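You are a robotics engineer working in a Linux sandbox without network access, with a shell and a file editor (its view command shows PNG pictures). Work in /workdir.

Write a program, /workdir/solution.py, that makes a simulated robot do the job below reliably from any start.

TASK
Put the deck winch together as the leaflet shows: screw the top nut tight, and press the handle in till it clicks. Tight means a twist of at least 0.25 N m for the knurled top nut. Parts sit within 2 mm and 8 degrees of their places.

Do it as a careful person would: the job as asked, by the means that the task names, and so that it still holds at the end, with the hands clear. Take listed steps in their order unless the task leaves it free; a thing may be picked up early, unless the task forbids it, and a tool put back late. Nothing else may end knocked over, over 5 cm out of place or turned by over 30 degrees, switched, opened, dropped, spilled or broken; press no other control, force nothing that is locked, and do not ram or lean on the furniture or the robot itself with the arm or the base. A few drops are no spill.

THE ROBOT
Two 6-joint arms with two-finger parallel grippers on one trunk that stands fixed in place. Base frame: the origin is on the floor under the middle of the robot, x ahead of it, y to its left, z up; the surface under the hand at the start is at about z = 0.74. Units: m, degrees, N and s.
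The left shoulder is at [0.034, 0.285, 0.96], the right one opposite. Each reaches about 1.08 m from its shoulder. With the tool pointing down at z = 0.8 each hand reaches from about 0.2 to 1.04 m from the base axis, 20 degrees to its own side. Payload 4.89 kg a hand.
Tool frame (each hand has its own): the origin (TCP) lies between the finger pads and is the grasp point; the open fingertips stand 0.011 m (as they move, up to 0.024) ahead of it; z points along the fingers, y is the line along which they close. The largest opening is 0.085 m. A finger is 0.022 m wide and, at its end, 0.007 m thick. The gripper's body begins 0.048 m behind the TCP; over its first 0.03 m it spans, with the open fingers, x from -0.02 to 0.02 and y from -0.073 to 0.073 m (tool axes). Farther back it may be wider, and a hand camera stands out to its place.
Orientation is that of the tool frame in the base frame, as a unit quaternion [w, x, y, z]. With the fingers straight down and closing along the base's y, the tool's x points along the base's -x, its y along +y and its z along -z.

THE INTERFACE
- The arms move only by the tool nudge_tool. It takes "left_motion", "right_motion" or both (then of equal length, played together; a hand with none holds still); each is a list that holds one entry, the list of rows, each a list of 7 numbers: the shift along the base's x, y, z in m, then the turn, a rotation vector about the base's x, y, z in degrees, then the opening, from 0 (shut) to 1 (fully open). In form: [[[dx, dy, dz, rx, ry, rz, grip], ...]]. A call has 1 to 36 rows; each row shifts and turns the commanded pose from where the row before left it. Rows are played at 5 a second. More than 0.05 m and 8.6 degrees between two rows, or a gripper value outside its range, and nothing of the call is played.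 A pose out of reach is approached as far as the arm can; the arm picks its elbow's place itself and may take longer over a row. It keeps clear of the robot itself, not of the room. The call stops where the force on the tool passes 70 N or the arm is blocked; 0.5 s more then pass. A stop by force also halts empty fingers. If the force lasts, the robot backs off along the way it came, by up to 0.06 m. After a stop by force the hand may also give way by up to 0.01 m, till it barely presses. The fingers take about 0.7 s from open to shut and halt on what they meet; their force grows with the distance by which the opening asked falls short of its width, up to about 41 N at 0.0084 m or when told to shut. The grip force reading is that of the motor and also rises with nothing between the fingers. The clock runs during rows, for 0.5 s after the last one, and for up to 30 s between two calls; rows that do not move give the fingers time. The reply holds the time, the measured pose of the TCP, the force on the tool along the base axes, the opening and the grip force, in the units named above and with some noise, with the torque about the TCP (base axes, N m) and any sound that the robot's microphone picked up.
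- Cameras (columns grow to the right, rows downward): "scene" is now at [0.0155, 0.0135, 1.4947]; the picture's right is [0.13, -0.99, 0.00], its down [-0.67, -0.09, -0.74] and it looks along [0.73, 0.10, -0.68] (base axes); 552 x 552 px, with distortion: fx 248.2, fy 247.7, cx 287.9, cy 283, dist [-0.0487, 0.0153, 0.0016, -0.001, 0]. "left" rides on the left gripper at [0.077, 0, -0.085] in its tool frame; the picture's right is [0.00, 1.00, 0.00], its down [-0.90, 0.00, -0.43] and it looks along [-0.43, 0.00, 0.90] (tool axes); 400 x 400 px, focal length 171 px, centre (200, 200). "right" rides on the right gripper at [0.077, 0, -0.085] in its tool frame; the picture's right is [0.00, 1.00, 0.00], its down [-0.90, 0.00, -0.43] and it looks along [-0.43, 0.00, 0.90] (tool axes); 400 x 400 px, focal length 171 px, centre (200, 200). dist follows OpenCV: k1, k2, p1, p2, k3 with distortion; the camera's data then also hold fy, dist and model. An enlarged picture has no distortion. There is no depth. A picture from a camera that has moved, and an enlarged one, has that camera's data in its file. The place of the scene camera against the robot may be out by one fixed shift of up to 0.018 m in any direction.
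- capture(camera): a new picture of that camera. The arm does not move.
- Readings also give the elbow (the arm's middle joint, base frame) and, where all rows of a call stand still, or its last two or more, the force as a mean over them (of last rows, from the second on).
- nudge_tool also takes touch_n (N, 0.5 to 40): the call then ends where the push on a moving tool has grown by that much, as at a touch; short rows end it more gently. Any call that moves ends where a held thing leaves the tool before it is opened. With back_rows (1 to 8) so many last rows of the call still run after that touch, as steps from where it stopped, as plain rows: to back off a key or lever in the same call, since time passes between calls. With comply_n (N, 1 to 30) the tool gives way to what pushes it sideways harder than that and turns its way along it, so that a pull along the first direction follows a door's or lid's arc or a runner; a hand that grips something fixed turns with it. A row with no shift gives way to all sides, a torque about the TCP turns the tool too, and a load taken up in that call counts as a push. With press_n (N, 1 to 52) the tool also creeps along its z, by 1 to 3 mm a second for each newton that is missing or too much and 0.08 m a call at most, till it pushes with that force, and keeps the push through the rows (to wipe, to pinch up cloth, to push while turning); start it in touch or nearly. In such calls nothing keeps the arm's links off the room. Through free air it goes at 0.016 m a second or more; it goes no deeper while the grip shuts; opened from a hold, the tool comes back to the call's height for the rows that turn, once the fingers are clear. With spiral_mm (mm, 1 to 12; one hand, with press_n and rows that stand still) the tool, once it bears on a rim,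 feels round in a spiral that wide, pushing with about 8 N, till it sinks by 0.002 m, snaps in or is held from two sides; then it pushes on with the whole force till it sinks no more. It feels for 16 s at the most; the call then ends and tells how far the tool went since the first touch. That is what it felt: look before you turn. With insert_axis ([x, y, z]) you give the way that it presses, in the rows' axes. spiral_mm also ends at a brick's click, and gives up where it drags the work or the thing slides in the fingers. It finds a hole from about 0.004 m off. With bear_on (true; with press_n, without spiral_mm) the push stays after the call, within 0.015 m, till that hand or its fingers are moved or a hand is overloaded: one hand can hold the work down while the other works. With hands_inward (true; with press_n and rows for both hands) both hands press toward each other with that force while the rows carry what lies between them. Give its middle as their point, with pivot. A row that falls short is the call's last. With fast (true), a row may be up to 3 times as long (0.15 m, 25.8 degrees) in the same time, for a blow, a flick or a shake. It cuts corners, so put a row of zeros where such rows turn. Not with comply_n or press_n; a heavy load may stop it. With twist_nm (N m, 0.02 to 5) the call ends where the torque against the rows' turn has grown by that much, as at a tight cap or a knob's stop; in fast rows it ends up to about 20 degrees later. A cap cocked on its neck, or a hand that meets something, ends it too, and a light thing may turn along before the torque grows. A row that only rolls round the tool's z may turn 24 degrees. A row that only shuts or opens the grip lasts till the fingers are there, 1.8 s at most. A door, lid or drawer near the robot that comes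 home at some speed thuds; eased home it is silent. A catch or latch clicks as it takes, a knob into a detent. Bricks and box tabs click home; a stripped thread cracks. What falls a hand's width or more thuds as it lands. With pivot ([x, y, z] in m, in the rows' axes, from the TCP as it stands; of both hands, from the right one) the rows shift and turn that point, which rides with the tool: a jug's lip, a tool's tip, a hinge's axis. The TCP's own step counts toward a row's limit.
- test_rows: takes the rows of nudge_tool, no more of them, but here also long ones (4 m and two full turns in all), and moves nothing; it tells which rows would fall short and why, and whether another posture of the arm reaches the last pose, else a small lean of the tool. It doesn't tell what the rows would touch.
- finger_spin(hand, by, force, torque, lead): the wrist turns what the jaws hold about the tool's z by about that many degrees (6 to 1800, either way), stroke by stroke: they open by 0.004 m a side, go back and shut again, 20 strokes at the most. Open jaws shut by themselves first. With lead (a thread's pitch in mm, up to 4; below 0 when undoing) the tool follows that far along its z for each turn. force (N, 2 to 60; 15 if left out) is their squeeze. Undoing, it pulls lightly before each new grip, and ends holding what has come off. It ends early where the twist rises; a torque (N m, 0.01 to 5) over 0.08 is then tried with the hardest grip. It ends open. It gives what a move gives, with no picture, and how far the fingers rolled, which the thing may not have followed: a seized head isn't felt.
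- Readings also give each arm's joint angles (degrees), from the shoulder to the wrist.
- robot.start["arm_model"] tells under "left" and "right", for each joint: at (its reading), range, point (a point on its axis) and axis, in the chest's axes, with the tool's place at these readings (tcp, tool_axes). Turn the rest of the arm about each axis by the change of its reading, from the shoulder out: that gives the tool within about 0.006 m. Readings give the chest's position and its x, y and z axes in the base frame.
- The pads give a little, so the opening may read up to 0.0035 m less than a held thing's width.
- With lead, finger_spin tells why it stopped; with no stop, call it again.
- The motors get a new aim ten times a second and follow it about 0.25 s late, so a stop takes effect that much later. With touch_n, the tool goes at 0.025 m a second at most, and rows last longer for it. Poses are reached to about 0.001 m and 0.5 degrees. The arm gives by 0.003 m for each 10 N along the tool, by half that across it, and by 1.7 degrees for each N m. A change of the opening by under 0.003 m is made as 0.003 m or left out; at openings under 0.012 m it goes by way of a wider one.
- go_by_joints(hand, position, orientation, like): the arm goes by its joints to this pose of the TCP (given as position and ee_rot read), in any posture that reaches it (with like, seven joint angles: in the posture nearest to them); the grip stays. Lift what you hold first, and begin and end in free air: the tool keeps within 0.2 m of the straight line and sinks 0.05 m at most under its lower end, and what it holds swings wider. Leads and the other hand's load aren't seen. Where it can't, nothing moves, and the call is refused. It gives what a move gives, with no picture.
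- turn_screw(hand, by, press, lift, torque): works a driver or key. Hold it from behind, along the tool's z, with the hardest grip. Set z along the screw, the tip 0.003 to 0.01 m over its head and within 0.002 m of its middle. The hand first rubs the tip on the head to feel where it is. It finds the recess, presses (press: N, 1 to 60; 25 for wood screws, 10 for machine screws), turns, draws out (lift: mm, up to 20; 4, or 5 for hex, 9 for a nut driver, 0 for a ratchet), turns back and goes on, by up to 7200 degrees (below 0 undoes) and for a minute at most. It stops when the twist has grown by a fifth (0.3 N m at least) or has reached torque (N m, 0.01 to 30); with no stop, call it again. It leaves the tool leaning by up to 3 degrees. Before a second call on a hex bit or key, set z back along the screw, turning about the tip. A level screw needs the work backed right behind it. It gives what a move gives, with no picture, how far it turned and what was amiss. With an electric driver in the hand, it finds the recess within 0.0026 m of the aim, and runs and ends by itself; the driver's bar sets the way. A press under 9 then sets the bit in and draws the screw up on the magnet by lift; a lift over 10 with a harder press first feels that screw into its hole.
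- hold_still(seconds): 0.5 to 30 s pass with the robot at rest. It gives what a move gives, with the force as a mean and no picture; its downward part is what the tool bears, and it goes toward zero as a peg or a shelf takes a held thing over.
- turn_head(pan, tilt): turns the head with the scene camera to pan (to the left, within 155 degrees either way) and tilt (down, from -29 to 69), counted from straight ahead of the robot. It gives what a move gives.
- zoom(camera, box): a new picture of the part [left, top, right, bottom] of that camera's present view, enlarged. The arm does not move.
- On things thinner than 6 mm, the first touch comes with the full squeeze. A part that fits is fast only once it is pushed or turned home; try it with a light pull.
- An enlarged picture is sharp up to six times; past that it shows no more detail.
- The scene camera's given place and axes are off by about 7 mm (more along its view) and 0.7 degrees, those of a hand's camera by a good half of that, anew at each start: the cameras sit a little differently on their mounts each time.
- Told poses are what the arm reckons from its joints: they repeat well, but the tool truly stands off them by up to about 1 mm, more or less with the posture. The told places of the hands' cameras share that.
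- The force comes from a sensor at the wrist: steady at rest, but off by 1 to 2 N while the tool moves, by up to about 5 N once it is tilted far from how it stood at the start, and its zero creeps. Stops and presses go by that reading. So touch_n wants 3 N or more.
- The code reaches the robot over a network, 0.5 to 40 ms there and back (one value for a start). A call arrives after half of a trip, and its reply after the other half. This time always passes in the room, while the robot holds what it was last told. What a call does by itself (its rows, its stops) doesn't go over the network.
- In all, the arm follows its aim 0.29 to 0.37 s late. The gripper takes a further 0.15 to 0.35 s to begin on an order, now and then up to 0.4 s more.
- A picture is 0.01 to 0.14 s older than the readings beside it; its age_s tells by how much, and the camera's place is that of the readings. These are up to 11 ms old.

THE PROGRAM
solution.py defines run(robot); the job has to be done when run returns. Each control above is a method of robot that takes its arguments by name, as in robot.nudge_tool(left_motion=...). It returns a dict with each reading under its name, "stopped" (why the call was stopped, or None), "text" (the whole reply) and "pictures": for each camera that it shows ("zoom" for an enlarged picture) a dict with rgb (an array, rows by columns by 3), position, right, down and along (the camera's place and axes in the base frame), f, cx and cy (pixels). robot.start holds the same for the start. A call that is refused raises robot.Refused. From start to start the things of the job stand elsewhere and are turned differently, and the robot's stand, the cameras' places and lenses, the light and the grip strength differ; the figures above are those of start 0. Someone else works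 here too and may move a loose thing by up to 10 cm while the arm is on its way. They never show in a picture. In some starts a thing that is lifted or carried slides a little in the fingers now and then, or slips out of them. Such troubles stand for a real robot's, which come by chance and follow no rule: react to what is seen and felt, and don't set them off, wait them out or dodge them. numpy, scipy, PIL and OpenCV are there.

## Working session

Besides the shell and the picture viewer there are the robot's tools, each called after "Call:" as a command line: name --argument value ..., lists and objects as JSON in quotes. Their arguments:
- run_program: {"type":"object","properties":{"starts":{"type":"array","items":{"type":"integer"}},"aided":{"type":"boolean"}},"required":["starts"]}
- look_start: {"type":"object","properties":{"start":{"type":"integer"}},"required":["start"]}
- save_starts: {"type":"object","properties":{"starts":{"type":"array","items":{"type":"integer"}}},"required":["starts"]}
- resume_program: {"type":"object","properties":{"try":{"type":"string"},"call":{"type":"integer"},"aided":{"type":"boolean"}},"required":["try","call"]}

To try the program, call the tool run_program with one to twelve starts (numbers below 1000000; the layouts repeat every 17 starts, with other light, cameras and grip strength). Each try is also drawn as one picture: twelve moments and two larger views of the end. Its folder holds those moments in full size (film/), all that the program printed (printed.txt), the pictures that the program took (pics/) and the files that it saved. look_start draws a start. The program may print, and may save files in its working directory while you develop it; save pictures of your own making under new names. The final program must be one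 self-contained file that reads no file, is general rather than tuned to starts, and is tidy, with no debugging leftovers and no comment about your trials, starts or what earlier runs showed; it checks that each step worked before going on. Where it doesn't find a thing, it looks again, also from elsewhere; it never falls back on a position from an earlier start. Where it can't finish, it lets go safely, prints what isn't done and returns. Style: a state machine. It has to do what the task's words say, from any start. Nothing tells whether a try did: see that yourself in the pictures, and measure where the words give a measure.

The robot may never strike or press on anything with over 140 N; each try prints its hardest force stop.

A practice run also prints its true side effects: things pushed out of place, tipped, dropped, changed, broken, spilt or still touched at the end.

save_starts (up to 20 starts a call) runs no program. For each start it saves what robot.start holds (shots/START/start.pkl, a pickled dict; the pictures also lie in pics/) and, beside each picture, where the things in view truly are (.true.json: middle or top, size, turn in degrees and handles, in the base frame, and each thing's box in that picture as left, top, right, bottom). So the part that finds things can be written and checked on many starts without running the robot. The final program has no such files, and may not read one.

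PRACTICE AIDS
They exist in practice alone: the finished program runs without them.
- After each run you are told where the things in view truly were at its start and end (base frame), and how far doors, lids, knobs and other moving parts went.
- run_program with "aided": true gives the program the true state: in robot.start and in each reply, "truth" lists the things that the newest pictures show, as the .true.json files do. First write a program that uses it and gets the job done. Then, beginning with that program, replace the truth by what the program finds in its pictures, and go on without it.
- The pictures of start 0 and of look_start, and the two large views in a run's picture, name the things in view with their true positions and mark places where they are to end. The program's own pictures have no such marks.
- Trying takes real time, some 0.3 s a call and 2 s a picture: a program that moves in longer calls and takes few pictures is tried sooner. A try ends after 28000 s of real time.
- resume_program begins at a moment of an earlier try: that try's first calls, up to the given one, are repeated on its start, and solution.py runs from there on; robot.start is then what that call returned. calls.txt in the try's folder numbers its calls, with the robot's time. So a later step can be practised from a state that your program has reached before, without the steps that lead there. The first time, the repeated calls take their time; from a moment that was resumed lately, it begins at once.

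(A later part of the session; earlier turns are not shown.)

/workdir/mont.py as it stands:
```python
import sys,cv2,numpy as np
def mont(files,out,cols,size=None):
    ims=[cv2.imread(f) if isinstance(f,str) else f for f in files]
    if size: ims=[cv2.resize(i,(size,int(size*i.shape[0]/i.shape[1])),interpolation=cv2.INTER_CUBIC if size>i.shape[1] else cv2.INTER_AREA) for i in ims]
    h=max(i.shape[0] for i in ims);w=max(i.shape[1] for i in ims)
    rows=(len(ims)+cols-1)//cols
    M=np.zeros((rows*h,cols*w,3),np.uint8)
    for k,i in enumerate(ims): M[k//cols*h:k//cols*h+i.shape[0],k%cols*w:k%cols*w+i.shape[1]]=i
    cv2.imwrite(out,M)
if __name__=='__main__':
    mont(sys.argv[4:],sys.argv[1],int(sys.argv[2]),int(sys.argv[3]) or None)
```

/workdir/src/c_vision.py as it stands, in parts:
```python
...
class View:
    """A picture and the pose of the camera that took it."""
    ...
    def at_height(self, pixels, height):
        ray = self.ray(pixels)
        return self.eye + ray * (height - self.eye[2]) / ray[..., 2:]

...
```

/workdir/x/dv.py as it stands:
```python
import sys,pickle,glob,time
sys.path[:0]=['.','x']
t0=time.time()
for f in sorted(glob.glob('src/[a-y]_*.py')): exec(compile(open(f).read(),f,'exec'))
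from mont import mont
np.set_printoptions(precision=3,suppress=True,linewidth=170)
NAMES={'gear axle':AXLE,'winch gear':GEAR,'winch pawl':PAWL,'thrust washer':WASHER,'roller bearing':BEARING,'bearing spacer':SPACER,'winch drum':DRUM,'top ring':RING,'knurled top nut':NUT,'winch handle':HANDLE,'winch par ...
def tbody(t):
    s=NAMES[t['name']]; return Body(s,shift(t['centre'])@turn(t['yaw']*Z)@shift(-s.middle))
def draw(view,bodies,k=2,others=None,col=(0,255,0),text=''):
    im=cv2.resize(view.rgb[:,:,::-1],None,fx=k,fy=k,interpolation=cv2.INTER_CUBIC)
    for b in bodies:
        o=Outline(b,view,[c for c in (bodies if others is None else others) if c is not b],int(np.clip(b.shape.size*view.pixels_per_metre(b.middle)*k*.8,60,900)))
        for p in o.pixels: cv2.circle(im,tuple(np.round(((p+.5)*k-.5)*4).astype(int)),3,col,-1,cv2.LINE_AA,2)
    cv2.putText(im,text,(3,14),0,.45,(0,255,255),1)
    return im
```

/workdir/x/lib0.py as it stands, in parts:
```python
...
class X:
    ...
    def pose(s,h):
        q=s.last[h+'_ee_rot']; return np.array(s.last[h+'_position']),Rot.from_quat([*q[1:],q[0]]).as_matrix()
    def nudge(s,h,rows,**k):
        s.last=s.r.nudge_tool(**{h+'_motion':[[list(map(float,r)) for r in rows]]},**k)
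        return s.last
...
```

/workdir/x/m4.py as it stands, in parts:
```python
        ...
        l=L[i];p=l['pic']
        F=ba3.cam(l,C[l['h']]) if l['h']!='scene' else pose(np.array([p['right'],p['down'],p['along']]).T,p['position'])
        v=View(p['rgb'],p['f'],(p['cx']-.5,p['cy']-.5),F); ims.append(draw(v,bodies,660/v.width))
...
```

View /workdir/v/a.png

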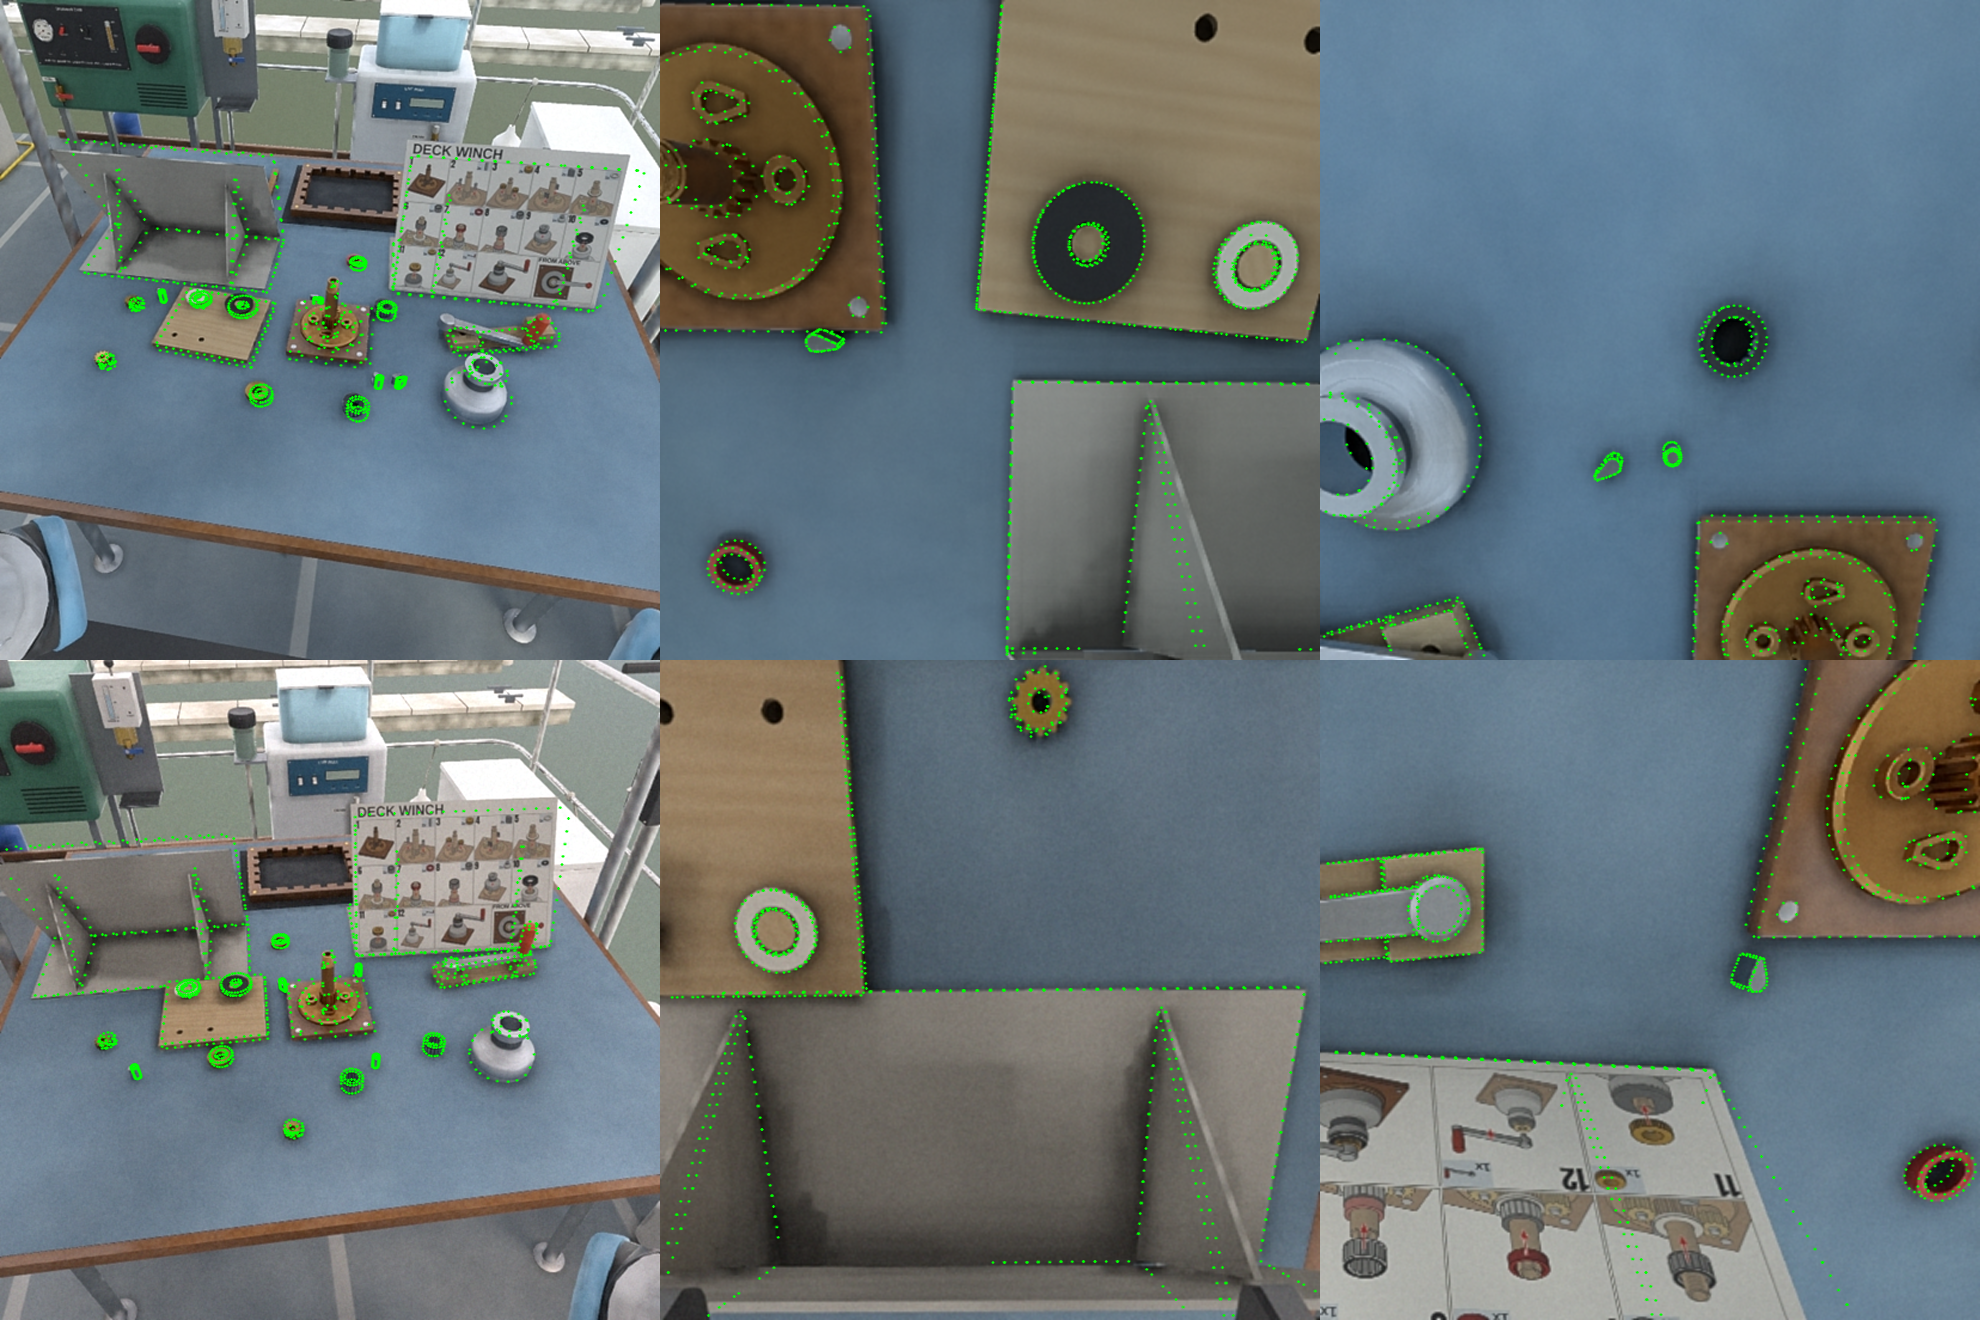

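```bash
cd /workdir
cat > x/e5.py <<'E'
def run(robot):
    x=X(robot); rng=np.random.default_rng(0); h='left'
    p,R=x.pose(h); log=[]
    def step(d,r,n=1,still=0):
        nonlocal p,R
        x.nudge(h,[[*(np.array(d)/n),*(np.array(r)/n),1]]*n+[[0]*6+[1]]*still)
        p=p+d; R=Rot.from_rotvec(r,degrees=True).as_matrix()@R
        log.append((p.copy(),R.copy(),*x.pose(h)))
    step(np.array([.72,.05,.95])-p,[0,0,0],10)
    for i in range(60): step(rng.uniform(-.0012,.0012,3),[0,0,0])
    for i in range(30): step(rng.uniform(-.02,.02,3),[0,0,0],2,2)
    for i in range(60): step(np.zeros(3),rng.uniform(-.5,.5,3))
    step(np.zeros(3),[0,0,-47.3],8); step(np.zeros(3),[-10,-13,0],4)
    for i in range(40): step(np.zeros(3),rng.uniform(-.5,.5,3))
    pickle.dump(log,open('q.pkl','wb'))
E
cat x/lib0.py x/e5.py > solution.py
```

```text
(no output)
```

Call:
run_program --starts '[1]' --aided true

```text
start 1: the program ran to its end; ended at 186 s after 193 calls; force stops 0; side effects: none; picture: runs/008_start1/film.png
truly, at the start (base frame, m): gear axle middle [0.635, -0.162, 0.754], turned -153.0 degrees; winch gear middle [0.519, -0.011, 0.747], turned -9.0 degrees; winch pawl middle [0.884, -0.172, 0.75], turned -173.0 degrees; roller bearing middle [0.663, -0.272, 0.751], turned -155.0 degrees; gear axle middle [0.663, 0.246, 0.754], turned -42.0 degrees; winch gear middle [0.751, 0.309, 0.747], turned -70.0 degrees; winch pawl middle [0.858, -0.016, 0.75], turned -156.0 degrees; roller bearing middle [0.599, -0.115, 0.751], turned 89.0 degrees; thrust washer middle [0.858, 0.167, 0.763], turned -90.0 degrees; bearing spacer middle [1.008, -0.019, 0.746], turned 92.0 degrees; winch drum middle [0.625, -0.383, 0.784], turned 121.0 degrees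; top ring middle [0.855, 0.075, 0.765], turned -90.0 degrees; knurled top nut middle [0.687, 0.104, 0.746], turned -138.0 degrees; winch handle middle [0.855, -0.428, 0.797], turned -85.0 degrees; winch parts board middle [0.81, 0.115, 0.753], turned -90.0 degrees; leaflet middle [0.991, 0.26, 0.873], turned 90.0 degrees
truly, at the end (base frame, m): gear axle middle [0.635, -0.162, 0.754], turned -153.0 degrees; winch gear middle [0.519, -0.011, 0.747], turned -9.0 degrees; winch pawl middle [0.884, -0.172, 0.75], turned -173.0 degrees; roller bearing middle [0.663, -0.272, 0.751], turned -155.0 degrees; gear axle middle [0.663, 0.246, 0.754], turned -42.0 degrees; winch gear middle [0.751, 0.309, 0.747], turned -70.0 degrees; winch pawl middle [0.858, -0.016, 0.75], turned -156.0 degrees; roller bearing middle [0.599, -0.115, 0.751], turned 89.0 degrees; thrust washer middle [0.858, 0.167, 0.763], turned -90.0 degrees; bearing spacer middle [1.008, -0.019, 0.746], turned 92.0 degrees; winch drum middle [0.625, -0.383, 0.784], turned 121.0 degrees; top ring middle [0.855, 0.075, 0.765], turned -90.0 degrees; knurled top nut middle [0.687, 0.104, 0.746], turned -138.0 degrees; winch handle middle [0.855, -0.428, 0.797], turned -85.0 degrees; winch parts board middle [0.81, 0.115, 0.753], turned -90.0 degrees; leaflet middle [0.991, 0.26, 0.873], turned 90.0 degrees
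```

```bash
cd /workdir; cat > x/q.py <<'E'
from dv import *
L=pickle.load(open('runs/008_start1/q.pkl','rb'))
c=np.array([l[0] for l in L])*1e3;m=np.array([l[2] for l in L])*1e3
R0=np.diag([-1.,1,-1])
rc=np.array([Rotation.from_matrix(l[1]@R0).as_rotvec(degrees=True) for l in L]);rm=np.array([Rotation.from_matrix(l[3]@R0).as_rotvec(degrees=True) for l in L])
def plot(x,y,t):
    im=np.full((300,400,3),255,np.uint8)
    for a,b in zip(x,y): cv2.circle(im,(int(10+380*(a-x.min())/np.ptp(x)),int(290-270*(b-y.min())/np.ptp(y))),2,(0,0,0),-1)
    cv2.putText(im,f'{t} x {x.min():.1f}..{x.max():.1f} y {y.min():.1f}..{y.max():.1f}',(3,14),0,.4,(0,0,255));return im
ims=[plot(c[1:61,k],m[1:61,k],'pos') for k in range(3)]+[plot(c[61:91,k]%1,(m-c)[61:91,k],'err by phase') for k in range(3)]+[plot(rc[91:151,k],rm[91:151,k],'rot') for k in range(3)]
mont(ims,'v/a.png',3)
print((m-c)[91:151].std(0),(m-c)[153:].std(0),(rm-rc)[153:].std(0),(rm-rc)[153:].mean(0),(rm-rc)[:90].mean(0))
p=pickle.load(open('runs/006_start3/log.pkl','rb'))[0]['pic']; v=View(p['rgb'],p['f'],(p['cx']-.5,p['cy']-.5),pose(np.array([p['right'],p['down'],p['along']]).T,p['position']))
print(v.at_height(np.array([[629,155],[406,141]])*552/660,1.005),v.at_height(np.array([[597,308],[391,291]])*552/660,.742))
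E
python3 x/q.py
```

```text
[0.276 0.137 0.166] [0.09  0.191 0.154] [0.162 0.181 0.16 ] [-0.14  -0.007  0.034] [-0.101  0.    -0.   ]
[[ 1.046 -0.471  1.005]
 [ 1.038 -0.05   1.005]] [[ 0.901 -0.482  0.742]
 [ 0.888 -0.06   0.742]]
```

View /workdir/v/a.png

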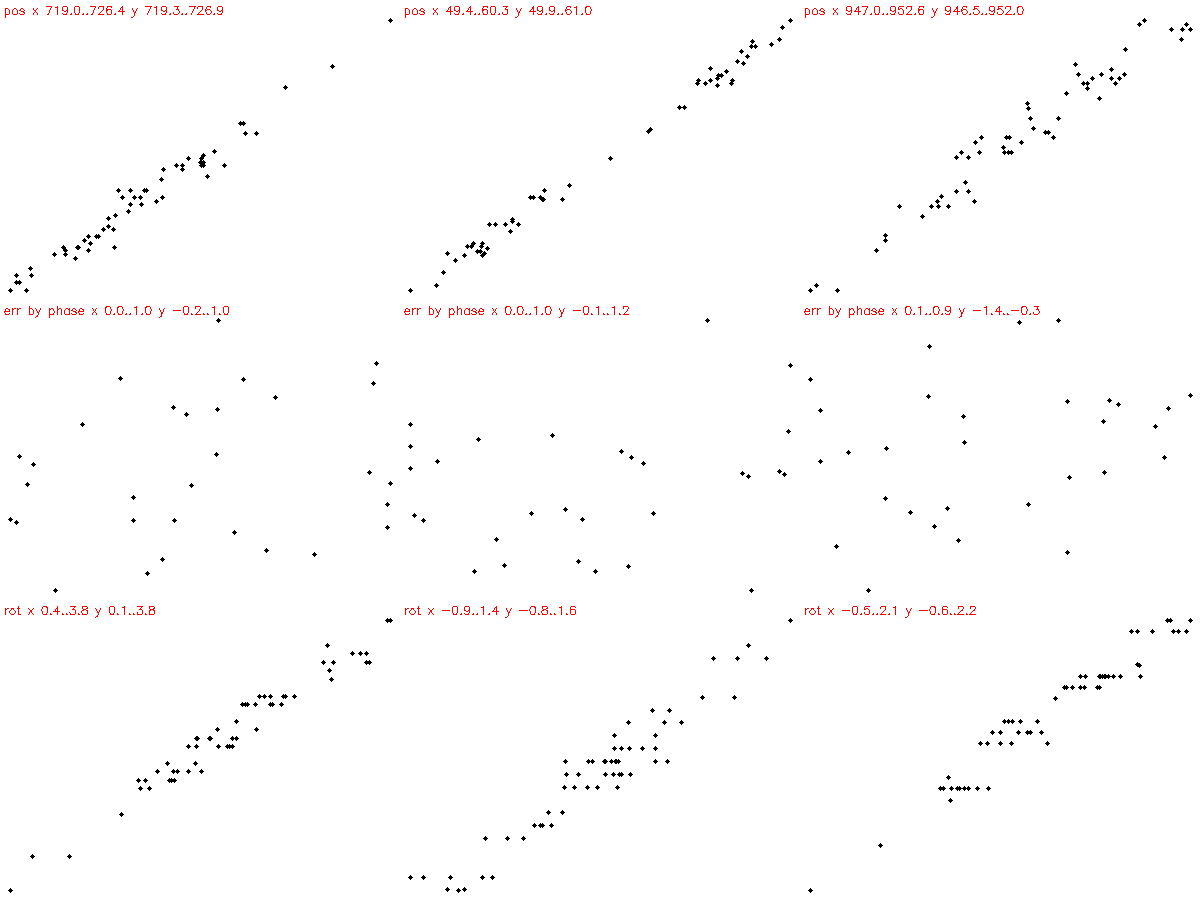

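```bash
cd /workdir && ls -la . src x runs && wc -l src/*.py
```

```text
.:
total 60
drwxr-xr-x  9 agent agent 4096 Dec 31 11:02 .
drwxr-xr-x 22 root  root  4096 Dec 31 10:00 ..
-rw-r--r--  1 agent agent  482 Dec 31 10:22 lm.py
-rw-r--r--  1 agent agent  647 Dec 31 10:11 mont.py
drwxr-xr-x  2 agent agent 4096 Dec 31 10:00 pics
drwxr-xr-x 12 agent agent 4096 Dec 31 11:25 runs
drwxr-xr-x 19 agent agent 4096 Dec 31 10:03 shots
-rw-r--r--  1 agent agent  399 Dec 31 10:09 show.py
-rw-r--r--  1 agent agent 3831 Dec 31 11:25 solution.py
drwxr-xr-x  2 agent agent 4096 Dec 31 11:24 src
drwxr-xr-x  3 agent agent 4096 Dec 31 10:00 start0
-rw-r--r--  1 agent agent  703 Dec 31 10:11 tr.py
drwxr-xr-x  2 agent agent 4096 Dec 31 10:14 v
drwxr-xr-x  2 agent agent 4096 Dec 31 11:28 x

runs:
total 48
drwxr-xr-x 12 agent agent 4096 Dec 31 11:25 .
drwxr-xr-x  9 agent agent 4096 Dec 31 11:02 ..
drwxr-xr-x  3 agent agent 4096 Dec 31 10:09 002_start1
drwxr-xr-x  4 agent agent 4096 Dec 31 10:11 003_start0
drwxr-xr-x  4 agent agent 4096 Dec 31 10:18 004_start0
drwxr-xr-x  4 agent agent 4096 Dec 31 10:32 005_start17
drwxr-xr-x  4 agent agent 4096 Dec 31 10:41 006_start0
drwxr-xr-x  4 agent agent 4096 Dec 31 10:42 006_start1
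drwxr-xr-x  4 agent agent 4096 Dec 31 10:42 006_start3
drwxr-xr-x  4 agent agent 4096 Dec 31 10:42 006_start8
drwxr-xr-x  4 agent agent 4096 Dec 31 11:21 007_start13
drwxr-xr-x  4 agent agent 4096 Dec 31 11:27 008_start1

src:
total 32
drwxr-xr-x 2 agent agent  4096 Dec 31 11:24 .
drwxr-xr-x 9 agent agent  4096 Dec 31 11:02 ..
-rw-r--r-- 1 agent agent  2313 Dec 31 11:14 a_geometry.py
-rw-r--r-- 1 agent agent  7906 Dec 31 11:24 b_shapes.py
-rw-r--r-- 1 agent agent 11934 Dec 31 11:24 c_vision.py

x:
total 84
drwxr-xr-x 2 agent agent 4096 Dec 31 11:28 .
drwxr-xr-x 9 agent agent 4096 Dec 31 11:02 ..
-rw-r--r-- 1 agent agent 2348 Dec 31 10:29 ba.py
-rw-r--r-- 1 agent agent 1012 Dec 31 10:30 ba2.py
-rw-r--r-- 1 agent agent 2923 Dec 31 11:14 ba3.py
-rw-r--r-- 1 agent agent 1473 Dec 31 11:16 ba4.py
-rw-r--r-- 1 agent agent  216 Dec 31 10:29 c0.npy
-rw-r--r-- 1 agent agent 1118 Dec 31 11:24 dv.py
-rw-r--r-- 1 agent agent 1269 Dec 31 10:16 e1.py
-rw-r--r-- 1 agent agent 1649 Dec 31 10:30 e2.py
-rw-r--r-- 1 agent agent 1476 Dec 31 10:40 e3.py
-rw-r--r-- 1 agent agent  751 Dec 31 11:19 e4.py
-rw-r--r-- 1 agent agent  758 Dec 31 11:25 e5.py
-rw-r--r-- 1 agent agent  887 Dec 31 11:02 k1.py
-rw-r--r-- 1 agent agent  478 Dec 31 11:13 k2.py
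-rw-r--r-- 1 agent agent 3073 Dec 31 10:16 lib0.py
-rw-r--r-- 1 agent agent 1271 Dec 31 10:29 m1.py
-rw-r--r-- 1 agent agent  857 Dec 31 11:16 m2.py
-rw-r--r-- 1 agent agent  713 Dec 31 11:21 m3.py
-rw-r--r-- 1 agent agent  793 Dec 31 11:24 m4.py
-rw-r--r-- 1 agent agent 1238 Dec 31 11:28 q.py
   84 src/a_geometry.py
  153 src/b_shapes.py
  234 src/c_vision.py
  471 total
```

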